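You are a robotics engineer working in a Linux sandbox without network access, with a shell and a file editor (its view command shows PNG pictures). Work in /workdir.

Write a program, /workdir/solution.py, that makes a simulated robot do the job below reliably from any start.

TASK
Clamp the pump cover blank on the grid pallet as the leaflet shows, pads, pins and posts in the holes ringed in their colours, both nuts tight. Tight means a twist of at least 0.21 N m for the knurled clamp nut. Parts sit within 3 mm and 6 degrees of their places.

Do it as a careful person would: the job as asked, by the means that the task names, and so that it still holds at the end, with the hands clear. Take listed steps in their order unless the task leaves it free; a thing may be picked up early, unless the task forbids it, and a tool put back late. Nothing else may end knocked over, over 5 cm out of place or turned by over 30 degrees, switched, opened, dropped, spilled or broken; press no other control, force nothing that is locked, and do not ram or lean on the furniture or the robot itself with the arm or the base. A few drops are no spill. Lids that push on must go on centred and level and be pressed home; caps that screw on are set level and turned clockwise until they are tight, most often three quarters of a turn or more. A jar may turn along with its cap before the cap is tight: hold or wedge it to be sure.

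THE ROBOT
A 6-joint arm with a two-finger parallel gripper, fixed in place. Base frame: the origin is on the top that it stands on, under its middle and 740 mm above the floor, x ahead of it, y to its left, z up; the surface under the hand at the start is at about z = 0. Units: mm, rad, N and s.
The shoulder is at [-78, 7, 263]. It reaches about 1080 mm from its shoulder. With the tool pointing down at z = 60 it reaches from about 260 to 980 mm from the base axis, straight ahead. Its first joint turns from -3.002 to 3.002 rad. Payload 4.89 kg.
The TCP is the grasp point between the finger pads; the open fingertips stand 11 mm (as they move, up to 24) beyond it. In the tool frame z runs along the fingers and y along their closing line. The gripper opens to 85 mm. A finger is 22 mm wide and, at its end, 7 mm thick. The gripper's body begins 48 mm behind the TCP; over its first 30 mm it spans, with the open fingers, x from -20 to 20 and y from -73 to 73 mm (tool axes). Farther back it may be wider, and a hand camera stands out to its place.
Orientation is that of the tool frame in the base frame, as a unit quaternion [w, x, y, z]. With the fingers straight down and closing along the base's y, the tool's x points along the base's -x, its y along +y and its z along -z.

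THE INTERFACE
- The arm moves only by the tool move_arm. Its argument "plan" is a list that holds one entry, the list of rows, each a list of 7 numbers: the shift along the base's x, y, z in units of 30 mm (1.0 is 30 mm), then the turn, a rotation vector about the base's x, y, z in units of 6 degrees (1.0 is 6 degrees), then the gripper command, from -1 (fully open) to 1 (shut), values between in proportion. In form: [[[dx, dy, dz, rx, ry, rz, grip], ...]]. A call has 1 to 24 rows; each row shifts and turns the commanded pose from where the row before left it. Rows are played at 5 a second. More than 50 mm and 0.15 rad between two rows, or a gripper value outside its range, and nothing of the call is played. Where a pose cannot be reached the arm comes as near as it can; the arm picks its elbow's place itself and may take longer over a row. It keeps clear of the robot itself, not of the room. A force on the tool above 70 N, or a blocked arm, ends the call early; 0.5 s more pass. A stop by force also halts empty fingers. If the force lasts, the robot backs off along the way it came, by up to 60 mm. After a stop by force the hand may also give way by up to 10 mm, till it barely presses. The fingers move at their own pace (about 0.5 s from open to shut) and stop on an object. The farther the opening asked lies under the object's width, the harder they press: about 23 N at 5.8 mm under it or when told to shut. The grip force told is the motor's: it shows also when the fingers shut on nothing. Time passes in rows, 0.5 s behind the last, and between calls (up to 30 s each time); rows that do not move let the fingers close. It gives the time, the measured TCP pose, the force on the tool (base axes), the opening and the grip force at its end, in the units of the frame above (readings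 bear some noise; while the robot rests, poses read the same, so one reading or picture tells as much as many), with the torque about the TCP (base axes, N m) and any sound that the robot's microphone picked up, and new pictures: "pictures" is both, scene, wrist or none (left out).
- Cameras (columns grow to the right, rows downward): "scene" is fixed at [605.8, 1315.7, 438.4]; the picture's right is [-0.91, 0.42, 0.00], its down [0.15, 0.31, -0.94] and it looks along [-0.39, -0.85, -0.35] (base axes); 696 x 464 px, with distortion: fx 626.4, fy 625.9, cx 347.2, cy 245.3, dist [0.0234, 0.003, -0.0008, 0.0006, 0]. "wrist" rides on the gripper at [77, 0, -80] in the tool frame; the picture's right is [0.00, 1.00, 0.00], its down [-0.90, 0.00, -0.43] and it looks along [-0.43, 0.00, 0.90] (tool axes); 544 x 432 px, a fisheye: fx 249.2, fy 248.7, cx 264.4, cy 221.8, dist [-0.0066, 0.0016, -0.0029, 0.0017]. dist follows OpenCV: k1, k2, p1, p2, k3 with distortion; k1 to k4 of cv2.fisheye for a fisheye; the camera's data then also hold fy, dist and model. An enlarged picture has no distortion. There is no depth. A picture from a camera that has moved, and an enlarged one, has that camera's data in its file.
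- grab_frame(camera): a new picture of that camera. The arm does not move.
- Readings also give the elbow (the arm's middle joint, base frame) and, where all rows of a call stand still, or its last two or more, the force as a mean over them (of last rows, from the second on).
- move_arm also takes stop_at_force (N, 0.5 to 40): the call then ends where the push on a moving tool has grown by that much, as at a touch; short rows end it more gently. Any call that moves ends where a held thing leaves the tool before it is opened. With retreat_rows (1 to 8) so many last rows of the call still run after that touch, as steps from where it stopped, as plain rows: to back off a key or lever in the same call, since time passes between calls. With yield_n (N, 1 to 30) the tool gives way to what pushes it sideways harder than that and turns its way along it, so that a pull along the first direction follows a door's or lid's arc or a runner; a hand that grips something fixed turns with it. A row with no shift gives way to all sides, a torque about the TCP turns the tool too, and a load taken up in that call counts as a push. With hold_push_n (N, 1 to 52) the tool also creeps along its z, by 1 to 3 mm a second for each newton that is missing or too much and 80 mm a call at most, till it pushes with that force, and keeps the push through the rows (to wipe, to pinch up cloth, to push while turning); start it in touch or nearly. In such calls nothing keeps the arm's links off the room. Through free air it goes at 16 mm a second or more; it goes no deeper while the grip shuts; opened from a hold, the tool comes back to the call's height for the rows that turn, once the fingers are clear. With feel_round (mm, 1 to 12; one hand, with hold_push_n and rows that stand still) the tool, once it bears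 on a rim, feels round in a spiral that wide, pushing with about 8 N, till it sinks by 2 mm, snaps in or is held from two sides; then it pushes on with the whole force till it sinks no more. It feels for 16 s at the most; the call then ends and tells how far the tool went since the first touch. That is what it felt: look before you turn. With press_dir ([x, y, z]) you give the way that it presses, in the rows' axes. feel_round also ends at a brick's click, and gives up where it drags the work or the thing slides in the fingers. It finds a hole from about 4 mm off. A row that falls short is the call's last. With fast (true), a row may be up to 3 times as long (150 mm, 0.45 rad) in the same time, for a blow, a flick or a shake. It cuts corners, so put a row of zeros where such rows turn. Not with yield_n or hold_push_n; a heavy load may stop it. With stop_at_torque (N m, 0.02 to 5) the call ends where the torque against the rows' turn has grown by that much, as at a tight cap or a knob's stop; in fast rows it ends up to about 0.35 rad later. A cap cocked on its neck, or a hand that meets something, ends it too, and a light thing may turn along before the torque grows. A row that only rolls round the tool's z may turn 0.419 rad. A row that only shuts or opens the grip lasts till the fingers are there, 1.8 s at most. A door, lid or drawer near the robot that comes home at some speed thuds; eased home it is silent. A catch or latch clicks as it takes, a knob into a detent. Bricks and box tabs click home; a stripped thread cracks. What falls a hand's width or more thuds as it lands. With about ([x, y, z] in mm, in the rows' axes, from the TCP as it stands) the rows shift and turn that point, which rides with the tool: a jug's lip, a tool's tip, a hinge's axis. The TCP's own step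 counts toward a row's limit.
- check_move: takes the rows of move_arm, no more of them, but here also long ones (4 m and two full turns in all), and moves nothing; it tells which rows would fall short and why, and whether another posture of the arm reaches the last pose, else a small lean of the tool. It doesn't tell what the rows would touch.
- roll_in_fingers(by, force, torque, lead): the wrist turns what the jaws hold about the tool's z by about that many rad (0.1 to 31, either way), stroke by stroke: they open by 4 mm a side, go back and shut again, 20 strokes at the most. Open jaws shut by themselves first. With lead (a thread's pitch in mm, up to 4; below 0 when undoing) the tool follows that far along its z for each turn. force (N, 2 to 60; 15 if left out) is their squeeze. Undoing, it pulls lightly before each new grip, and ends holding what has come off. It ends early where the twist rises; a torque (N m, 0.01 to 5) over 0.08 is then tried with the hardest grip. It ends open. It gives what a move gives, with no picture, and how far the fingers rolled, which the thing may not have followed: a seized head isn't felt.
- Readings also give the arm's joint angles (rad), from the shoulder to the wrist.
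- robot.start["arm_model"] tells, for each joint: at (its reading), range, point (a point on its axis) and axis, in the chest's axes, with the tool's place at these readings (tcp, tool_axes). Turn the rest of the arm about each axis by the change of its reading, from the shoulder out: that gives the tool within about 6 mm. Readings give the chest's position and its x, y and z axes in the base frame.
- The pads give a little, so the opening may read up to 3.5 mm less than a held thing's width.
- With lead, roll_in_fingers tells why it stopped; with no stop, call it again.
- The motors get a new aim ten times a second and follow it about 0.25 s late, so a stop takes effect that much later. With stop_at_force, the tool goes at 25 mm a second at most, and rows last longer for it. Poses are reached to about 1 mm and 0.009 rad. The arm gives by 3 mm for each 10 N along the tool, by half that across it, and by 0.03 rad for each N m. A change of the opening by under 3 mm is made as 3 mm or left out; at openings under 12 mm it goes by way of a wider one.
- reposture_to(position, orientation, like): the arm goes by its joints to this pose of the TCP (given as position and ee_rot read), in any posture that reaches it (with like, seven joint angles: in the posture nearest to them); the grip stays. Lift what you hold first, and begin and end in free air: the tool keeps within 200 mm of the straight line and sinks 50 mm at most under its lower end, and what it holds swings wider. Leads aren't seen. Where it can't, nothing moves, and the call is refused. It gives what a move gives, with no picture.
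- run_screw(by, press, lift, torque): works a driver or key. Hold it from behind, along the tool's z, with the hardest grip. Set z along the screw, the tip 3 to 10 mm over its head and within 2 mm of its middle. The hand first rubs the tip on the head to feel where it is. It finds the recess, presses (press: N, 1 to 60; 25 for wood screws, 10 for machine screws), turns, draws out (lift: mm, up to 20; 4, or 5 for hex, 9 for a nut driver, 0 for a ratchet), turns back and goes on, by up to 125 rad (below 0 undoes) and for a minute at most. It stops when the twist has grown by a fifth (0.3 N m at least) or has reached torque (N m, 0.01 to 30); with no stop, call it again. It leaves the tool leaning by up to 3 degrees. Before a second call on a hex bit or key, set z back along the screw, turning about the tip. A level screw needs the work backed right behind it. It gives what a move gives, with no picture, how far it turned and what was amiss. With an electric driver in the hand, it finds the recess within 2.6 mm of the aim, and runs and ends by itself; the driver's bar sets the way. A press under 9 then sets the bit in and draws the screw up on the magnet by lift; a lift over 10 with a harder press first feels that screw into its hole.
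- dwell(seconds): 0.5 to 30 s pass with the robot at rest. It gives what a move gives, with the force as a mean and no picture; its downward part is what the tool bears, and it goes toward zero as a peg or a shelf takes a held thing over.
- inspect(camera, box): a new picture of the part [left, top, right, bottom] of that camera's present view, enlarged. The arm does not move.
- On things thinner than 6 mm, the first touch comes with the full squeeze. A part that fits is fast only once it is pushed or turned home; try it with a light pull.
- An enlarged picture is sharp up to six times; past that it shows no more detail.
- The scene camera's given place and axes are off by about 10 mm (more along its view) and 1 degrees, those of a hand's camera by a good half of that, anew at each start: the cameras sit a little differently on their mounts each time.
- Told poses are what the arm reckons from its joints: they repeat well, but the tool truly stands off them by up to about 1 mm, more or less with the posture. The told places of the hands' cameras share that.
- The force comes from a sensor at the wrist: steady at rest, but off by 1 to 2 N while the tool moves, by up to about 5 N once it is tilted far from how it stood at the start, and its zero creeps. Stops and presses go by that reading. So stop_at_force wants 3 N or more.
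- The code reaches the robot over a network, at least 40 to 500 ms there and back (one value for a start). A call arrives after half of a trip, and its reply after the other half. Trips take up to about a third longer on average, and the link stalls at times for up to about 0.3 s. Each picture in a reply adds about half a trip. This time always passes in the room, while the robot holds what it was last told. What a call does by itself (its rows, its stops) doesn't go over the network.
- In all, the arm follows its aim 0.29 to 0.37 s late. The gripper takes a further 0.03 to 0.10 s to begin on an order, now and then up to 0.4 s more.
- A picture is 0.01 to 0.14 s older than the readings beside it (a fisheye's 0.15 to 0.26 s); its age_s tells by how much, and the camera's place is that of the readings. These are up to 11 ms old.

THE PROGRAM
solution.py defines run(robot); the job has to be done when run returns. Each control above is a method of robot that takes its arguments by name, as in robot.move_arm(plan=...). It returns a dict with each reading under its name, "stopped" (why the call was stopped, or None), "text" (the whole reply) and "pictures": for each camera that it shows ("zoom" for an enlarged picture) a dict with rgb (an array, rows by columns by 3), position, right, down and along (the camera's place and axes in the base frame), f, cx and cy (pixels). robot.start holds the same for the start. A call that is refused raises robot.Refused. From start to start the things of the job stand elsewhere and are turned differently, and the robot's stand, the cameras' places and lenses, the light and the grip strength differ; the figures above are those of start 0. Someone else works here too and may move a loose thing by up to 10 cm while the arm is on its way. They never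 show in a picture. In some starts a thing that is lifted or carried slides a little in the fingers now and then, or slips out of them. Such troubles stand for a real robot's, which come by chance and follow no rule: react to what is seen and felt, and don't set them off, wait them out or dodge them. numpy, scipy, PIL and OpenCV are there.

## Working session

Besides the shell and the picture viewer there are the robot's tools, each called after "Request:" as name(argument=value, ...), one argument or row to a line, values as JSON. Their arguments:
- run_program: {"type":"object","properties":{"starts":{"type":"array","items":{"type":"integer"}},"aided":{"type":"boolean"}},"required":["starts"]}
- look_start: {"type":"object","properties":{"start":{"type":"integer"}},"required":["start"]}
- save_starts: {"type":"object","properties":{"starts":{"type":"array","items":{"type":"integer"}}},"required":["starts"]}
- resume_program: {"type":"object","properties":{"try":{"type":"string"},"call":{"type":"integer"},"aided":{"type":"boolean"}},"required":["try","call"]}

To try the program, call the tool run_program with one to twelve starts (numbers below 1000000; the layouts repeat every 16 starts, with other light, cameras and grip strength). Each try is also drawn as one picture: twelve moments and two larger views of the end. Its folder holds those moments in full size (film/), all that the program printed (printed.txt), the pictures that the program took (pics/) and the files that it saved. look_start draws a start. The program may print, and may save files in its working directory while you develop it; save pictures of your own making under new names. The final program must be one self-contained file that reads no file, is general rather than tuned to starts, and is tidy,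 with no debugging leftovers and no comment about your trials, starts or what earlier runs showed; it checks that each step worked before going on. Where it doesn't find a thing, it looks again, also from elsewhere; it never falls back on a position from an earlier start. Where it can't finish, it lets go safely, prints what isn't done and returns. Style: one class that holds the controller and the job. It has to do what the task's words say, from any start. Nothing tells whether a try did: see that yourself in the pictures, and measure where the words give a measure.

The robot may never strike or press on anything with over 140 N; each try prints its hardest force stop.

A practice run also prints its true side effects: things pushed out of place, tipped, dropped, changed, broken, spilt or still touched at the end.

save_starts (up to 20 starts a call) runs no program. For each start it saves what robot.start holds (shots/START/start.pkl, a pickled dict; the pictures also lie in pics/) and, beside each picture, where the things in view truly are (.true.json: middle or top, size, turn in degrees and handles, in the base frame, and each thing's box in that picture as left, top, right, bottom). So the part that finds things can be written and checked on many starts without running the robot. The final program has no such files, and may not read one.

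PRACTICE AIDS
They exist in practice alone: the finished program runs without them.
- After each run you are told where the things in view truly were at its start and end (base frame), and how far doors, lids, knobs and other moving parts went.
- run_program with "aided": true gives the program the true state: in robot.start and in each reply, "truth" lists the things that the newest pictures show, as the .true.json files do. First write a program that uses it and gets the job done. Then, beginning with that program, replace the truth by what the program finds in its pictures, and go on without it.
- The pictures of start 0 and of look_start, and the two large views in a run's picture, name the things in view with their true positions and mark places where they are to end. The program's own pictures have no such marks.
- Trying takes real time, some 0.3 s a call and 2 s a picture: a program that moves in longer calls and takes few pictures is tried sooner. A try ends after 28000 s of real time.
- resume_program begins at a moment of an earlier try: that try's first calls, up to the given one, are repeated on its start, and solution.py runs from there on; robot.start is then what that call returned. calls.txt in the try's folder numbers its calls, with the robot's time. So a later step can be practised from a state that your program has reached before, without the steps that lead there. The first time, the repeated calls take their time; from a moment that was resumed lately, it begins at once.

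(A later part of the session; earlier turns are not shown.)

```bash
cd /workdir && cat src/00_head.py src/10_geometry.py
```

```text
"""Clamps the pump cover blank on the grid pallet, step by step as the leaflet shows.

All things are found with the hand camera, by fitting their outlines to the edges in its pictures.
Poses are 4 x 4 matrices in the base frame (mm). A part's frame lies in the middle of its foot.
"""
from itertools import product
from types import SimpleNamespace as Record

import cv2
import numpy as np
from scipy.fft import fft2, ifft2
from scipy.ndimage import gaussian_filter1d
from scipy.optimize import least_squares
from scipy.spatial.transform import Rotation

UP = np.array([0.0, 0.0, 1.0])

# The arm: its shoulder, its links, and the joint ranges in which it keeps off its own mast.
SHOULDER = np.array([60.0, 0.0, 263.0])
UPPER_ARM, FOREARM, SIDE_STEP, WRIST, HAND = 425.0, 392.0, 134.0, 100.0, 242.3
JOINTS_LOW = np.array([-1.82, -0.60, 0.25, -1.00, 0.35, -2.95])
JOINTS_HIGH = np.array([2.40, 1.80, 2.76, 4.60, 2.80, 2.95])
FULL_OPENING = 85.0
BACK_OFF = 70.0  # how far from a part the hand stops for a last look
FLOOR = 45.0  # what lies on the table is crossed at least this high, known or not
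CARRY = 26.0  # how high over the table a part is carried, so that it would not fall far
HOVER = 18.0  # how far above its entry a part stops for a last look
DETOUR = 3.0  # the cost of setting a part down to take it afresh

# The pallet's frame has x along its grid of holes and y away from its red stripe.
PITCH, DECK = 35.0, 18.0
RINGS = {"pad": [(-1, 1), (-1, -1), (1, 0)], "pin": [(0, 1), (1, -1)], "post": [(-3, 0), (3, 0)]}
STUDS, STUD_TOP = (-70.0, 70.0), 84.0
PEGS = tuple(RINGS)
ROUND = PEGS + ("washer", "nut")
THINGS = {"pad": 3, "pin": 2, "blank": 1, "post": 2, "arm": 2, "washer": 2, "nut": 2, "holder": 1}

# The parts in the leaflet's order. width: where the fingers take it; tips: how high over its foot they
# end; seat: the height of its foot when it is home; entry: how far it goes in on the way there;
# slack: how far short of its seat it may seem to be when it is let go.
PARTS = {
    "pad": Record(width=20, tips=15.5, seat=6, entry=12, slack=6.5),
    "pin": Record(width=16, tips=15.5, seat=6, entry=12, slack=6.5),
    "blank": Record(width=40, tips=16, seat=38, entry=16, slack=5),
    "post": Record(width=18, tips=23, seat=6, entry=12, slack=6.5),
    "arm": Record(width=22, tips=3, seat=50, entry=34, slack=4),
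    "washer": Record(width=22, tips=2.3, seat=66, entry=18, slack=6),
    "nut": Record(width=30, tips=3, seat=76, entry=8, slack=11),
}
NUT_TORQUE, THREAD_LEAD = 0.3, 1.25

# Colours are complex numbers, log(red / green) + j log(green / blue); a hue is the angle of one.
HUES = {"pad": 1.29, "nut": 1.08, "pin": 0.17, "post": 3.96}
TABLE_COLOUR = 0.12 + 0.12j

# How the pallet is viewed: distance, slant, side, the tool's yaw, and the line of sight in the tool's axes.
PALLET_VIEWS = (
    (330, 0, 0, -2.4, (-0.1, 0)), (220, 0, 0, -1.6, (-0.6, 0)), (250, 0.4, 3.1, -1.5, (-0.1, 0)),
    (220, 0, 0, -0.8, (-0.1, 0.45)), (330, 0, 0, 0, (-0.1, -0.4)), (250, 0.4, 1.2, 0, (-0.1, 0)),
    (250, 0.4, 0, 0.5, (-0.1, 0)), (200, 0, 0, 0.8, (-0.1, 0)), (330, 0, 0, 0.8, (-0.5, 0)),
    (330, 0, 0, 1.6, (-0.1, 0.4)), (250, 0.4, -1.2, 2, (-0.1, 0)), (220, 0, 0, 2.4, (-0.1, -0.45)),
)

# How far a fit may move a thing that rests on a known surface: mm along x, y, z, then rad about them.
RESTING = (10, 10, 0.3, 0.001, 0.001, 0.2)
FREE = (10, 10, 10, 0.3, 0.3, 0.3)


class PalletJob:
    """The controller and the job."""

    def __init__(self, robot):
        self.robot = robot
        self.shapes = self.make_shapes()
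        self.things = [self.thing("stand", np.eye(4))]
        self.pallet = None
        self.held = None
        self.lost = None
        self.refuted = []
        self.misses = []
        self.mounts = []
        self.camera_fix = np.eye(4)
        self.joint_errors = np.zeros(6)
        self.opening = FULL_OPENING
        self.note(robot.start)
        self.make_view(robot.start["pictures"]["wrist"])

    # ------------------------------------------------------------------ geometry

    @staticmethod
    def pose(shift=(0, 0, 0), turn=(0, 0, 0)):
        """The pose with this origin and this rotation vector."""
        pose = np.eye(4)
        pose[:3, :3] = Rotation.from_rotvec(turn).as_matrix()
        pose[:3, 3] = shift
        return pose

    @staticmethod
    def carry(pose, points):
        """Points of a pose's frame in the outer frame; a stack of poses gives a stack of results."""
        if pose.ndim == 2:
            return points @ pose[:3, :3].T + pose[:3, 3]
        return points @ pose[:, :3, :3].transpose(0, 2, 1) + pose[:, None, :3, 3]

    @staticmethod
    def shifted(pose, shift):
        moved = pose.copy()
        moved[..., :3, 3] += shift
        return moved

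    @staticmethod
    def turn_between(start, end):
        return Rotation.from_matrix(end[:3, :3] @ start[:3, :3].T).as_rotvec()

    def hand_down(self, place, yaw, lean=0.0):
        """A tool pose that points down, turned by yaw and leaned about its closing line."""
        return self.pose(place, yaw * UP) @ self.pose(turn=(0, np.pi + lean, 0))

    @staticmethod
    def outline(corners, radius, spacing=2.0):
        """Points and outward normals round a convex polygon (anticlockwise) grown by radius."""
        corners = np.array(corners, float).reshape(-1, 2)
        sides = np.roll(corners, -1, axis=0) - corners
        facing = np.arctan2(-sides[:, 0], sides[:, 1])
        points, angles = [], []
        for corner, side, before, after in zip(corners, sides, np.roll(facing, 1), facing):
            sweep = (after - before) % (2 * np.pi) or 2 * np.pi
            count = max(round(sweep * radius / spacing), 24 * (len(corners) == 1))
            arc = before + sweep * (np.arange(count) + 0.5) / max(count, 1)
            count = round(np.linalg.norm(side) / spacing)
            along = (np.arange(count) + 0.5) / max(count, 1)
            points += [np.tile(corner, (len(arc), 1)), corner + along[:, None] * side]
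            angles += [arc, np.full(count, after)]
        angles = np.concatenate(angles)
        normals = np.c_[np.cos(angles), np.sin(angles)]
        return np.vstack(points) + radius * normals, normals

    def prism(self, outline, low, high):
        """A convex solid: its outline and heights, and the planes that bound it."""
        points, normals = outline
        sides = np.unique(np.c_[normals, 0 * points[:, 0], (points * normals).sum(1)].round(4), axis=0)
        planes = np.vstack([sides, [0, 0, 1, high], [0, 0, -1, -low]])
        corners = np.vstack([np.c_[points, np.full(len(points), z)] for z in (low, high)])
        return Record(points=points, normals=normals, low=low, high=high, planes=planes, corners=corners)

    def cylinder(self, radius, low, high, x=0.0, y=0.0):
        return self.prism(self.outline([x, y], radius), low, high)

    def block(self, xs, ys, zs, radius=0.0, spacing=3.0):
        left, right, near, far = xs[0] + radius, xs[1] - radius, ys[0] + radius, ys[1] - radius
        corners = [(left, near), (right, near), (right, far), (left, far)]
        return self.prism(self.outline(corners, radius, spacing), *zs)

    def make_shapes(self):
        """Every kind of thing as convex solids, its body first, with the holes and rings on them as marks."""
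        cylinder, block = self.cylinder, self.block

        def shape(solids, marks=(), berth=1.0, **more):
            corners = np.vstack([solid.corners for solid in solids])
            middle = (corners.min(0) + corners.max(0)) / 2
            size = np.linalg.norm(corners - middle, axis=1).max()
            return Record(solids=solids, marks=marks, berth=berth, corners=corners, middle=middle,
                          size=size, **more)

        def ring(radius, z, x=0.0, y=0.0):
            return cylinder(radius, z, z, x, y)

        def bore(radius, z, x=0.0):
            return [ring(radius, 0, x), ring(radius, z, x)]

        deck = [ring(5.15, DECK, i * PITCH, j * PITCH) for i in range(-3, 4) for j in (-1, 0, 1)
                if (abs(i), j) != (2, 0)]
        deck += [ring(9.3, DECK, i * PITCH, j * PITCH) for places in RINGS.values() for i, j in places]
        deck += [block((-115, 115), (-53.6, -47.2), (DECK, DECK))]
        arm = self.outline([(-40, -11), (26, -11), (40, -6), (40, 6), (26, 11), (-40, 11)], 0)
        wedge = self.outline([(-96.5, 0), (96.5, 0), (38.5, 265)], 0, 10)
        wall = block((105, 400), (0, 1500), (-1500, 1500), spacing=150)
        return {
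            "stand": shape([block((-150, 150), (-213, 128), (60, 100), spacing=50),
                            cylinder(115, 0, 60), cylinder(80, 100, 330, *SHOULDER[:2])], berth=8),
            "leaflet": shape([self.prism(wedge, -210, 210), wall], berth=6),
            "pallet": shape([block((-124.5, 124.5), (-57.5, 51.5), (0.5, DECK), 5)]
                            + [cylinder(4, DECK, STUD_TOP, x) for x in STUDS], deck, face=DECK),
            "holder": shape([block((-85, 85), (-45, 45), (0, 17), 5)],
                            [ring(5.2, 17, x, y) for x in (-63, -21, 21, 63) for y in (-23, 23)], face=17),
            "pad": shape([cylinder(9.9, 12.6, 31.9), cylinder(4.9, 1, 12.6)], face=31.9),
            "pin": shape([cylinder(7.95, 12.6, 29.9), cylinder(4.8, 1, 12.6), cylinder(3.95, 29.9, 46.5)],
                         face=29.9),
            "post": shape([cylinder(8.95, 12.5, 43.9), cylinder(4.85, 1, 12.5), cylinder(3.5, 43.9, 50.5)],
                          face=43.9),
            "blank": shape([block((-45, 45), (-48, 48), (0, 11.8), 8), cylinder(19.85, 11.8, 33.9)],
                           [ring(10.8, 33.9), ring(4.2, 11.8, 0, 35), ring(4.2, 11.8, 35, -35)], face=11.8),
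            "arm": shape([self.prism(arm, 0, 16)], bore(4.6, 16, 6) + bore(4.1, 16, -29), face=16),
            "washer": shape([cylinder(10.9, 0, 9.7)], bore(4.4, 9.7), face=9.7),
            "nut": shape([cylinder(15, 3, 13.5), cylinder(9, 0, 3)], bore(4.3, 13.5), face=13.5),
        }

    @staticmethod
    def thing(kind, pose, views=()):
        """A thing in the room. views fix its pose where it does not simply rest; seat is set once it is home."""
        return Record(kind=kind, pose=pose, views=list(views), seat=None)

    def middle(self, thing):
        return self.carry(thing.pose, self.shapes[thing.kind].middle)

    def lowest(self, thing):
        return self.carry(thing.pose, self.shapes[thing.kind].corners)[:, 2].min()

    def look_alikes(self, thing):
        """The poses in which a part takes up about the same room as in its own, which comes first."""
        turns = {"blank": np.outer((1, 2, 3), np.pi / 2 * UP), "arm": [np.pi * UP],
                 "pad": [(np.pi, 0, 0)], "nut": [(np.pi, 0, 0)]}.get(thing.kind, [])
        middle = self.shapes[thing.kind].middle
        return [thing.pose] + [thing.pose @ self.pose(middle, turn) @ self.pose(-middle) for turn in turns]

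    def distance(self, thing, points):
        """How far the points are from a thing; negative inside it."""
        local = self.carry(np.linalg.inv(thing.pose), points)
        nearest = np.full(points.shape[:-1], np.inf)
        for solid in self.shapes[thing.kind].solids:
            beyond = local @ solid.planes[:, :3].T - solid.planes[:, 3]
            aside, along = beyond[..., :-2].max(-1), beyond[..., -2:].max(-1)
            outside = np.hypot(aside.clip(0), along.clip(0))
            nearest = np.minimum(nearest, outside + np.maximum(aside, along).clip(max=0))
        return nearest

    def gaps(self, points, part):
        """How far the points are from the nearest thing other than this part."""
        return np.min([self.distance(thing, points) for thing in self.things if thing is not part], axis=0)

    @staticmethod
    def hidden(solids, points, eye, grown=-0.15):
        """Which points have one of the solids between them and the eye."""
        hidden = np.zeros(len(points), bool)
        for solid in solids:
            gap = solid.planes[:, 3] + grown - points @ solid.planes[:, :3].T
            rate = (eye - points) @ solid.planes[:, :3].T
            leaving = rate > -1e-9
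            share = gap / np.where(leaving, rate.clip(1e-9), rate)
            hidden |= np.where(leaving, 0, share).max(1) < np.where(leaving, share, 1).min(1)
        return hidden

    def contour(self, kind, pose, eye):
        """Points and tangents of the edges that a thing shows to the eye, and which of them are marks."""
        shape = self.shapes[kind]
        eye = self.carry(np.linalg.inv(pose), eye)
        rims, points, tangents = [], [], []
        for solid in shape.solids:
            facing = ((eye[:2] - solid.points) * solid.normals).sum(1)
            front = facing > 0
            for z, face_seen in (solid.low, eye[2] < solid.low), (solid.high, eye[2] > solid.high):
                rims.append((solid.points[front | face_seen], solid.normals[front | face_seen], z))
            for i in np.flatnonzero(front != np.roll(front, 1)):
                if solid.normals[i] @ solid.normals[i - 1] > 0.9:
                    z = np.arange(solid.low + 1, solid.high - 0.5, 2.0)
                    grazed = solid.points[i if abs(facing[i]) < abs(facing[i - 1]) else i - 1]
                    points.append(np.c_[np.tile(grazed, (len(z), 1)), z])
                    tangents.append(np.tile(UP, (len(z), 1)))
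        for rim, normals, z in rims + [(mark.points, mark.normals, mark.high) for mark in shape.marks]:
            points.append(np.c_[rim, np.full(len(rim), z)])
            tangents.append(np.c_[-normals[:, 1], normals[:, 0], np.zeros(len(rim))])
        points, tangents = np.vstack(points), np.vstack(tangents)
        shown = ~self.hidden(shape.solids, points, eye)
        marks = np.arange(len(points))[::-1] < sum(len(mark.points) for mark in shape.marks)
        return self.carry(pose, points[shown]), tangents[shown] @ pose[:3, :3].T, marks[shown]
```

```bash
cd /workdir && cat src/60_handle.py | head -330
```

```text
    # ------------------------------------------------------------------ choosing grips

    def resting(self, kind, tool, width):
        """How a part is best put down from a grip: its pose over the origin, its tilt, and what that costs.

        It is to stand as nearly upright as the hand allows. A flat one may be let go aslant, to tip flat.
        """
        shape, balls, options = self.shapes[kind], self.hand_balls(width + 8), []
        for tilt in 0, 0 if kind in PEGS else 0.75, np.pi / 2, np.pi:
            pose = self.pose(turn=(0, tilt, 0)) @ self.pose(turn=-np.arctan2(tool[1, 2], tool[0, 2]) * UP)
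            foot = self.carry(pose, np.vstack([shape.corners, 0 * UP]))[:, 2].min()
            hand = self.carry(pose @ tool, balls[:, :3])[:, 2] - balls[:, 3] - np.where(balls[:, 3] < 5, 1.2, 5)
            pose[:3, 3] = *-self.carry(pose, shape.middle)[:2], -min(foot, hand.min())
            if (pose @ tool)[2, 2] < -0.53:
                options.append(Record(pose=pose, tilt=tilt, cost=3.5 * tilt + max(foot - hand.min(), 0)))
        return min(options, key=lambda option: option.cost)

    def grip(self, kind, tool, turns, width, cost, along=0.0, skew=0.0):
        """One style of grip: the tool's poses in the part's frame, for each turn about the part's axis.

        A skewed grip comes at the part out of true, and turns it into line as the fingers shut.
        """
        tools, holds = (np.array([self.pose((along, 0, 0), (turn + aside) * UP) @ tool for turn in turns])
                        for aside in (skew, 0))
        lean = np.arccos(np.clip(-tool[2, 2], -1, 1))
        return Record(tools=tools, holds=holds, width=width, span=(width + 28 * abs(np.sin(skew))) / np.cos(skew),
                      lean=lean, cost=cost + 4 * abs(skew) + 0.6 * (tool[2, 0] < -1e-6),
                      detour=DETOUR + 3 * min(lean, 1) + self.resting(kind, holds[0], width).cost,
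                      direct=not skew and lean < (0.01 if kind == "nut" else 1))

    def grips(self, kind):
        """The ways to take a part: from its top with the hand leaning, from its foot, and from its side."""
        part, shape, grips = PARTS[kind], self.shapes[kind], []
        body = shape.solids[0]
        all_round, either_way = np.arange(24) * np.pi / 12, np.array([0, np.pi])
        upside_down = self.pose((body.low + body.high - 2) * UP, (np.pi, 0, 0))

        def from_top(lean, width, corner=None):
            corner = corner or np.clip((2.5 if part.tips < 10 else 6) / (np.tan(abs(lean)) + 1e-6), 4, 11)
            side = 1 if lean > 0 else -1
            tool = self.hand_down((side * corner, 0, part.tips), 0, lean)
            return tool @ self.pose((side * 11, 0, -self.fingertip(width)))

        def from_side(lean, width, height, depth, roll=0.0):
            return self.hand_down(height * UP, 0, lean) @ self.pose((depth - self.fingertip(width)) * UP, roll * UP)

        for lean in [0.0] + [side * lean for lean in (0.1, 0.2, 0.35, 0.5, 0.65, 0.8, 0.95) for side in (1, -1)]:
            if kind == "arm":
                for skew, along in product((0, 0.3, -0.3, 0.6, -0.6), (-8, -22, 10)):
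                    grips.append(self.grip(kind, from_top(lean, part.width), either_way, part.width,
                                           0.3 * (along != -8), along, skew))
                grips.append(self.grip(kind, from_top(lean, 80), either_way + np.pi / 2, 80, 3))
                continue
            for corner in (None, 8, 11) if kind in PEGS and abs(lean) > 0.6 else [None]:
                tool, cost = from_top(lean, part.width, corner), 0.05 * (corner or 0)
                grips.append(self.grip(kind, tool, all_round, part.width, cost))
                if kind in HUES:
                    grips.append(self.grip(kind, upside_down @ tool, all_round, part.width, cost))
        if kind in ROUND:
            for slant, side, along in product((-0.4, 0, 0.4), (1, -1), (0, 6, -6)):
                depth = (part.width / 2 - 2.5 - 11 * abs(np.sin(slant))) / np.cos(slant)
                tool = from_side(side * (np.pi / 2 + slant), part.width, (body.low + body.high) / 2 + along, depth)
                grips.append(self.grip(kind, tool, all_round, part.width, 0.1 * abs(along)))
        if kind == "arm":
            grips += [self.grip(kind, from_side(side * np.pi / 2, 80, 8, 6), either_way + np.pi / 2, 80, 3)
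                      for side in (1, -1)]
        if kind != "blank":
            length = np.ptp(shape.corners[:, 2]) + 2 * (kind in PEGS)
            for roll in np.pi / 2, -np.pi / 2:
                tool = from_side(np.pi / 2, length, shape.middle[2], 5 * (kind in PEGS), roll)
                grips.append(self.grip(kind, tool, all_round, length, 2))
        return grips

    def rate(self, tools, opening, ignore, rise, back_off=0.0):
        """What it costs to work at each tool pose, with room to rise and to back off; infinite if there is none."""
        free = self.room(tools, opening, ignore) > 0
        for shifts in np.tile(rise * UP, (len(tools), 1)), -back_off * tools[:, :3, 2]:
            if free.any():
                free[free] = self.room_along(tools[free], shifts[free], opening, ignore) > 0
        costs = np.full(len(tools), np.inf)
        if free.any():
            tools = tools[free]
            tilt = np.arccos((-tools[:, 2, 2]).clip(-1, 1))
            cramp = 10 - self.room(self.shifted(tools, 10 * UP), opening, ignore).clip(max=10)
            costs[free] = 3 * tilt + 3 * tilt ** 2 + 0.02 * cramp ** 2 + 0.05 * self.effort(tools)
        return costs

    def rate_pick(self, part, grip, opening):
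        """What it costs to take a part by each turn of a grip; one like a grip that has missed costs more."""
        tools = part.pose @ grip.tools
        costs = self.rate(tools, opening, [part], 15, BACK_OFF)
        for shutting in np.arange(grip.width, opening - 4, 12):
            free = costs < np.inf
            costs[free] += np.where(self.room(tools[free], shutting, [part]) > -3, 0, np.inf)
        for miss in self.misses:
            aside = np.linalg.inv(miss) @ tools
            near = np.linalg.norm(aside[:, :3, 3], axis=1) < 12
            costs += 4 * (near & (abs(aside[:, 1, 1] * aside[:, 2, 2]) > 0.9))
        return costs

    def plan_picks(self, parts, seat, play):
        """The best ways to pick up one of the parts, each with whether it can go straight on to the seat.

        play is how much wider than the part the fingers are to stand as they come round it.
        """
        def least_cost(grip):
            return grip.cost + (6 * grip.lean if grip.direct else grip.detour)

        plans = []
        for grip, part in product(sorted(self.grips(parts[0].kind), key=least_cost), parts):
            if len(plans) > 12 and least_cost(grip) > min(plan.cost for plan in plans) + 2.5:
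                break
            opening = min(grip.span + play, FULL_OPENING)
            picking = self.rate_pick(part, grip, opening)
            placing = np.full(len(picking), np.inf)
            if grip.direct and picking.min() < np.inf:
                placing = self.rate(self.pallet.pose @ seat @ grip.holds, grip.width + 8, [part], BACK_OFF)
            if part.kind in ROUND:
                placing[:] = placing.min()
            costs = grip.cost + picking + np.minimum(placing, grip.detour)
            plans += [Record(part=part, width=grip.width, opening=opening, tool=grip.tools[i], hold=grip.holds[i],
                             cost=costs[i], direct=placing[i] < grip.detour)
                      for i in np.argsort(costs)[:3] if costs[i] < np.inf]
        return sorted(plans, key=lambda plan: plan.cost)

    # ------------------------------------------------------------------ handling parts

    def forget(self, part):
        """Strikes a part from the list; the search for it begins where it was last known."""
        self.things = [thing for thing in self.things if thing is not part]
        self.lost = part

    def refute(self, part):
        """Strikes a part from the list as one that may never have been there."""
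        self.forget(part)
        self.refuted.append(Record(kind=part.kind, middle=self.middle(part)))

    def look_again(self, part):
        """Fits a part anew in a close view, whichever way round it lies."""
        known, best, place = part.pose, 0.0, part.pose
        view = self.close_view(self.middle(part), self.shapes[part.kind].size + 15)
        for (x, y), pose in product(product((0, -4, 4), repeat=2), self.look_alikes(part)):
            if best < 0.75 or x == y == 0:
                part.pose = self.shifted(pose, (x, y, 0))
                self.fit(part, [view] + part.views, FREE if part.views else RESTING, reaches=(4, 3, 3, 2, 1, 0.7))
                match = self.match(part, [view])
                if match > best:
                    best, place = match, part.pose
        if best < (0.42 if np.linalg.norm((place - known)[:3, 3]) < 2.5 else 0.58):
            part.pose = known
            self.refute(part)
            raise RuntimeError(f"the {part.kind} is no longer where it was")
        part.pose = place
        if part.views:
            self.settle(part)

    def holding(self):
        """Whether the fingers stand as far apart as the held part is wide."""
        return self.held is not None and -4 < self.reading["width"] - self.held.width < 2

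    def reach_for(self, plans):
        """Brings the open fingers round a part by the first plan that can be carried out, and gives that plan."""
        tools = np.array([plan.part.pose @ plan.tool for plan in plans])
        self.set_opening(plans[0].opening)
        chosen = self.travel(tools @ self.pose(-BACK_OFF * UP), lambda index: [tools[index]])
        plan, part = plans[chosen], plans[chosen].part
        self.set_opening(plan.opening)
        self.look_again(part)
        tool = part.pose @ plan.tool
        if np.linalg.norm(tool[:3, 3] - tools[chosen, :3, 3]) > 5 \
                or np.linalg.norm(self.turn_between(tool, tools[chosen])) > 0.15:
            raise RuntimeError(f"the {part.kind} lies otherwise than it seemed")
        self.move(tool @ self.pose(-45 * UP), step=15)
        if self.touch(tool, 10):
            self.misses.append(tool)
            self.forget(part)
            raise RuntimeError(f"the fingers met something on the way to the {part.kind}")
        return plan

    def pick(self, kind, seat):
        """Picks up the handiest loose part of a kind, and tells whether it can go straight to its seat.

        A part that has come to lie on something is taken first, since it may be in the way.
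        """
        loose = [thing for thing in self.things if thing.kind == kind and thing.seat is None]
        loose = [part for part in loose if self.lowest(part) > 5] or loose
        if not loose:
            raise RuntimeError(f"there is no {kind} to be found")
        plans = self.plan_picks(loose, seat, 12) or self.plan_picks(loose, seat, 5)
        if not plans:
            self.drag_clear(loose[0])
            raise RuntimeError(f"the {kind} had to be dragged clear")
        plan = self.reach_for(plans)
        self.held = part = plan.part
        part.grip, part.width = np.linalg.inv(plan.hold), plan.width
        self.set_opening(0)
        if not self.holding():
            self.misses.append(self.tool)
            self.refute(part)
            raise RuntimeError(f"the fingers did not get the {kind}")
        self.lift_clear()
        return plan.direct

    def lift_clear(self):
        """Raises the held part straight off the table, or out of whatever it is in or on."""
        part, foot = self.held, self.lowest(self.held)
        rise = 12 if foot < 3 else np.clip(STUD_TOP + HOVER - foot, 0, PARTS[part.kind].entry + HOVER)
        self.move(self.shifted(self.tool, rise * UP), step=15)

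    def drag_clear(self, part):
        """Drags a part that the fingers cannot get round to a freer place, with their shut tips on its top."""
        body = self.carry(part.pose, self.shapes[part.kind].solids[0].corners)
        top = np.r_[body[:, :2].mean(0), body[:, 2].max()]
        points = self.load_points(part.kind, self.shifted(part.pose, 3 * UP))
        pulls = np.array([length * np.array([np.cos(angle), np.sin(angle), 0])
                          for length in (20, 35, 50) for angle in np.arange(16) * np.pi / 8])
        passing = np.min([self.gaps(points + share * pulls[:, None], part).min(1) for share in (0.3, 0.6, 1)], axis=0)
        pulls = pulls[passing > min(self.gaps(points, part).min(), 1) - 1.5]
        pulls = pulls[np.argsort(-self.gaps(top + 20 * UP + pulls, part) + 0.05 * np.linalg.norm(pulls, axis=1))]
        tools = np.array([self.hand_down(top + (x, y, 0), yaw, lean) @ self.pose((11 * np.sign(lean), 0, -self.fingertip(0)))
                          for yaw in np.arange(24) * np.pi / 12 for lean in (0, 0.3, -0.3, 0.6, -0.6)
                          for x, y in product((0, 5, -5), repeat=2)])
        costs = self.rate(tools, 0, [part], 15, BACK_OFF) + 0.05 * np.linalg.norm(self.carry(tools, 24 * UP[None])[:, 0] - top, axis=1)
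        tools = tools[np.argsort(costs)[:min(np.isfinite(costs).sum(), 60)]]
        ways = [(tool, pull) for pull in pulls[:12] for tool in tools[self.room_along(tools, pull, 0, [part]) > 0][:2]]
        try:
            self.set_opening(0)
            tool, pull = ways[self.travel([tool @ self.pose(-BACK_OFF * UP) for tool, _ in ways])]
            self.move(self.shifted(tool, 8 * UP), step=15)
            self.touch(self.shifted(tool, -12 * UP), 5)
            self.play([self.row()] * 4 + [self.row(pull / 14)] * 14, hold_push_n=4, press_dir=[0, 0, -1])
            self.move(self.shifted(self.tool, 8 * UP), self.shifted(self.tool, 8 * UP) @ self.pose(-BACK_OFF * UP), step=15)
            part.pose = self.shifted(part.pose, pull)
            self.forget(part)
        except RuntimeError:
            self.refute(part)
            raise

    def view_past_fingers(self):
        return self.close_view(self.carry(self.tool, np.array([20.0, 0, 40])), 130)

    def check_grip(self, view):
        """Tells whether a view shows that the held part has slid along the pads, and notes where to.

        A picture tells too little of a small shift along the line of sight, so that does not count.
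        """
        if not self.holding():
            raise RuntimeError(f"the {self.held.kind} has left the fingers")
        part, known, closing = self.held, self.held.pose, self.tool[:3, 1]
        onward = np.cross(closing, UP) / np.linalg.norm(np.cross(closing, UP))
        axes = np.c_[onward, closing, np.cross(onward, closing)]
        corners = self.shapes[part.kind].corners
        sights = self.carry(known, corners) - view.camera[:3, 3]
        sights /= np.linalg.norm(sights, axis=1, keepdims=True)
        best = max(self.fit(part, [view], (0.6, 0.2, 0.6, 0.003, 0.015, 0.003), axes, (2, 1.5, 1, 0.7)) + 0.1, 0.5)
        place = known
        for x, z in product((0, -4, 4, -8, 8), (0, -5, -10)):
            if best < 0.78 or x == z == 0:
                part.pose = self.shifted(known, axes @ (x, 0, z))
                match = self.fit(part, [view], (3, 0.2, 2, 0.003, 0.06, 0.003), axes, (4, 3, 2, 1.5, 1, 0.7, 0.7))
                if match > best:
                    best, place = match, part.pose
        shifts = self.carry(place, corners) - self.carry(known, corners)
        slid = np.linalg.norm(np.cross(shifts, sights), axis=1).max() > 2
        if slid:
            part.grip = np.linalg.inv(self.tool) @ place
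        self.put_tool(self.tool)
        return slid

    def check_pallet(self, view):
        """Tells whether a view shows the pallet in its place; if not, it is looked for from further off."""
        known = self.pallet.pose
        in_place = self.fit(self.pallet, [view], (1.5, 1.5, 0.1, 1e-4, 1e-4, 0.003), reaches=(2, 1.5, 1, 0.7)) > 0.55
        self.put_pallet(self.pallet.pose if in_place else known)
        if not in_place and not any(self.refind_pallet(self.look_at(known[:3, 3], 380, 240, slant), 130)
                                    for slant in (0, 0.4)):
            raise RuntimeError("the pallet is not to be seen")
        return in_place

    def bring_over(self, places, rise, back_off=0.0):
        """Carries the held part to that far above the best of these poses, and gives that pose."""
        part = self.held
        tools = places @ np.linalg.inv(part.grip)
        costs = self.rate(tools, part.width + 8, [part], BACK_OFF, back_off)
        order = np.argsort(costs)[:np.isfinite(costs).sum()]
        return places[order[self.travel(self.shifted(tools[order], rise * UP), lambda index: [tools[order[index]]])]]

    def let_go(self, direction):
        """Opens the fingers a little and draws them off that way."""
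        part, self.held = self.held, None
        self.set_opening(part.width + 8)
        self.move(self.shifted(self.tool, 20 * direction), step=10)
        self.move(self.shifted(self.tool, (BACK_OFF - 20) * direction))

    def free_places(self, part):
        """Poses on the table that have room for a part and are handy for the arm."""
        grid = np.array(list(product(range(-300, 301, 20), range(-130, 201, 20), [8])))
        spots = self.carry(self.pallet.pose, grid)
        gaps = self.gaps(spots, part) - self.shapes[part.kind].size
        remote = (abs(np.linalg.norm((spots - SHOULDER)[:, :2], axis=1) - 520) - 130).clip(0)
        merit = gaps.clip(max=60) - remote - 0.03 * np.linalg.norm(spots - self.middle(part), axis=1)
        best = [spots[i] * (1, 1, 0) for i in np.argsort(-merit)[:12] if gaps[i] > 5]
        return np.reshape([self.pose(spot, turn * UP) for spot in best for turn in np.arange(12) * np.pi / 6], (-1, 4, 4))

    def set_aside(self):
        """Puts the held part on a free spot of the table; one that cannot stand is laid ready for a better grip."""
        part = self.held
        rest, places = self.resting(part.kind, np.linalg.inv(part.grip), part.width), self.free_places(part)
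        if rest.tilt and part.kind in PEGS:
            ready = self.rate(places @ self.hand_down(30 * UP, np.pi, -0.65), 30, [part], 15, BACK_OFF) < np.inf
            places = places[ready] if ready.any() else places
        place = self.bring_over(places @ rest.pose, CARRY, BACK_OFF)
        self.check_grip(self.view_past_fingers())
        tool = place @ np.linalg.inv(part.grip)
        self.move(self.shifted(tool, 20 * UP))
        self.touch(self.shifted(tool, -10 * UP), 6)
        self.let_go(-self.tool[:3, 2])
        part.pose, part.views = place, []
        if rest.cost > 1:
            self.forget(part)
            self.examine(part.kind, self.middle(part), [place])
        else:
            part.pose[2, 3] = 0

    def put_down(self):
        """Frees the hand of what it holds: sets that aside or, where that cannot be done, straight down."""
        try:
            if self.holding():
                self.lift_clear()
```

```bash
cd /workdir && sed -n 330,430p src/60_handle.py; cat src/70_job.py src/99_tail.py
```

```text
                self.lift_clear()
                self.set_aside()
        except RuntimeError as trouble:
            print(f"Cannot set the part aside: {trouble}.")
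        part = self.held
        if self.holding():
            self.touch(self.shifted(self.tool, -(self.lowest(part) + 10) * UP), 6)
            self.let_go(-self.tool[:3, 2])
        elif part:
            self.held = None
            self.set_opening(max(self.reading["width"], part.width) + 8)
        if part:
            self.forget(part)

    def lower_onto(self, seat):
        """Lowers the held part into its seat till it bears; a nut ends on the top of its stud."""
        part, entry = self.held, PARTS[self.held.kind].entry
        seats = np.array([seat @ self.pose(turn=step * np.pi / 12 * UP) for step in range(24 if part.kind in ROUND else 1)])
        if part.kind == "nut":
            seats = seats[abs(self.joints(self.pallet.pose @ seats @ np.linalg.inv(part.grip))[:, 5] + 1) < 1.3]

        def too_high():
            if not self.holding():
                raise RuntimeError(f"the {part.kind} has left the fingers")
            return part.pose[2, 3] - (self.pallet.pose @ seat)[2, 3] > PARTS[part.kind].slack

        found_afresh = False
        for _ in range(3):
            turned = np.linalg.inv(self.pallet.pose) @ self.bring_over(self.pallet.pose @ seats, entry + HOVER)
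            view = self.view_past_fingers()
            if self.check_grip(view) and part.kind == "nut":
                raise RuntimeError("the nut has slid off the middle of the fingers")
            found_afresh = not found_afresh and not self.check_pallet(view)
            if found_afresh:
                continue
            goal = self.pallet.pose @ turned @ np.linalg.inv(part.grip)
            self.move(self.shifted(goal, (entry + HOVER) * UP), self.shifted(goal, (entry + 9) * UP), step=15)
            self.touch(self.shifted(goal, -6 * UP), 9)
            if too_high():
                self.feel_round()
            if too_high():
                self.check_grip(self.view_past_fingers())
            if not too_high():
                return
            self.lift_clear()
        raise RuntimeError(f"the {part.kind} does not go home")

    def feel_round(self):
        self.play([self.row()] * 5, hold_push_n=9, feel_round=3, press_dir=[0, 0, -1])

    def tighten(self):
        """Turns the nut between the fingers till the twist is reached."""
        for _ in range(4):
            reading = self.note(self.robot.roll_in_fingers(by=20, force=20, torque=NUT_TORQUE, lead=THREAD_LEAD))
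            self.opening = reading["width"]
            if "rose to the torque" in reading["text"]:
                return
        raise RuntimeError("the nut does not get tight")

    def screw_on(self):
        """Starts the held nut on its thread under a light push, tries it with a pull, and runs it down."""
        start = self.shifted(self.tool, 3 * UP)
        for attempt in range(3):
            if attempt:
                self.move(start)
                self.feel_round()
            self.play([self.row()] * 5, hold_push_n=4)
            self.play([self.row(turn=-0.2 * UP)] * 10, hold_push_n=4)
            if self.touch(self.shifted(self.tool, 5 * UP), 8):
                return self.tighten()
        raise RuntimeError("the nut does not take the thread")

    def retighten(self, nut):
        """Takes a nut that is on its stud and turns it tight."""
        grip = self.grips("nut")[0]
        tools = nut.pose @ grip.tools
        costs = self.rate(tools, grip.width + 12, [nut], BACK_OFF) + abs(self.joints(tools)[:, 5] + 0.5)
        self.reach_for([Record(part=nut, opening=grip.width + 12, tool=grip.tools[i]) for i in np.argsort(costs)[:8]])
        self.tighten()
        self.move(self.shifted(self.tool, BACK_OFF * UP), step=15)

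    def shows_in(self, part, seat):
        """Whether a close view from where the hand is shows the part in its seat."""
        part.pose = self.pallet.pose @ seat
        view = self.close_view(self.middle(part), self.shapes[part.kind].size + 15)
        return self.fit(part, [view], (1, 1, 0.5, 0.005, 0.005, 0.02), reaches=(2, 1.5, 1, 0.7)) > 0.55

    def examine_seat(self, kind, seat, point):
        """Looks for a part that was lost near a point of the pallet; it may be home after all."""
        self.check_pallet(self.look_at(self.carry(self.pallet.pose, DECK * UP), 300, 140))
        home = self.pallet.pose @ seat
        self.examine(kind, point, [self.shifted(home, rise * UP) for rise in range(0, PARTS[kind].entry + 3, 4)])
        for part in self.things:
            if part.kind == kind and self.over(part, seat) < 3:
                turn = np.cross(home[:3, 2], part.pose[:3, 2]) if kind in ROUND else self.turn_between(home, part.pose)
                if np.linalg.norm(turn) < 0.08 and part.pose[2, 2] > 0:
                    if kind == "nut":
                        part.pose, part.views = self.shifted(home, (part.pose - home)[:3, 3]), []
                    elif abs(part.pose[2, 3] - home[2, 3]) < 3:
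                        part.pose, part.seat = home, seat

    # ------------------------------------------------------------------ the job

    def seats(self):
        """The leaflet's steps: each part with its pose in the pallet's frame."""
        steps = []
        for kind, part in PARTS.items():
            places = {"blank": [(0, 0, 0)], "arm": [(STUDS[0] - 6, 0, 0), (STUDS[1] + 6, 0, np.pi)]}.get(kind)
            if kind in PEGS:
                places = [(i * PITCH, j * PITCH, 0) for i, j in RINGS[kind]]
            for x, y, turn in places or [(x, 0, 0) for x in STUDS]:
                steps.append((kind, self.pose((x, y, part.seat), turn * UP)))
        return steps

    def survey(self):
        """Finds the pallet, the leaflet and the parts."""
        self.find_pallet()
        views = self.view_leaflet()
        self.spot_leaflet(views)
        self.measure_pallet()
        self.spot_leaflet(views)
        for slant in 0, 0.4:
            self.search(THINGS, self.pallet.pose[:3, 3], slant=slant)

    def fetch(self, kind, seat):
        """Takes up a part, by way of the table where the first grip will not do for its seat."""
        for _ in range(5):
            if self.pick(kind, seat):
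                return self.held
            self.set_aside()
        raise RuntimeError(f"no grip on the {kind} suits its seat")

    def mount(self, kind, seat):
        """Puts a part in its seat and checks that it is there; a nut is also turned tight."""
        on_stud = [thing for thing in self.things if thing.kind == kind == "nut" and self.over(thing, seat) < 4]
        if on_stud:
            part = on_stud[0]
            self.retighten(part)
        else:
            part = self.fetch(kind, seat)
            self.lower_onto(seat)
            if kind == "nut":
                self.screw_on()
            self.let_go(UP)
        if not self.shows_in(part, seat):
            self.forget(part)
            raise RuntimeError(f"the {kind} does not show in its seat")
        part.seat, part.views = seat, []

    def over(self, part, seat):
        """How far aside from a seat a part is."""
        return np.linalg.norm((part.pose - self.pallet.pose @ seat)[:2, 3])

    def recover(self, kind, seat):
        """After a mishap: puts down what is still held, frees the hand, and finds what has gone astray."""
        self.put_down()
        centre = self.middle(self.lost or self.pallet) * (1, 1, 0)
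        if self.lost and self.missing([kind]) and self.distance(self.pallet, centre[None])[0] < 25:
            self.examine_seat(kind, seat, centre)
        self.find_again(centre)
        self.lost = None

    def take_step(self, kind, seat):
        """Gets one part into its seat, trying afresh after each mishap."""
        for thing in self.things:
            if thing.seat is seat:
                thing.seat = None
        for attempt in range(10):
            try:
                if attempt:
                    self.recover(kind, seat)
                if not any(thing.seat is seat for thing in self.things):
                    self.mount(kind, seat)
                return
            except (RuntimeError, self.robot.Refused) as trouble:
                print(f"Setback with the {kind}: {trouble}.")
        raise RuntimeError(f"the {kind} could not be mounted")

    def withdraw(self):
        """Puts down what is still held and takes the hand clear."""
        try:
            self.put_down()
            self.travel([self.shifted(self.tool, rise * UP) for rise in (120, 60)]
                        + [self.tool @ self.pose(-100 * UP)])
        except (RuntimeError, self.robot.Refused) as trouble:
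            print(f"The hand stays where it is: {trouble}.")

    def run(self):
        """Takes the leaflet's steps, then tries both nuts once more, since each clamp may have eased the other."""
        steps = self.seats()
        steps += steps[-2:]
        try:
            self.survey()
            while steps:
                self.take_step(*steps[0])
                steps.pop(0)
            print("The blank is clamped and both nuts are tight.")
        except (RuntimeError, self.robot.Refused) as trouble:
            undone = [kind for kind, _ in steps[:-2]] + ["the last tightening of the nuts"]
            print(f"Stopped: {trouble}. Not done: {', '.join(undone)}.")
        self.withdraw()

def run(robot):
    PalletJob(robot).run()
```

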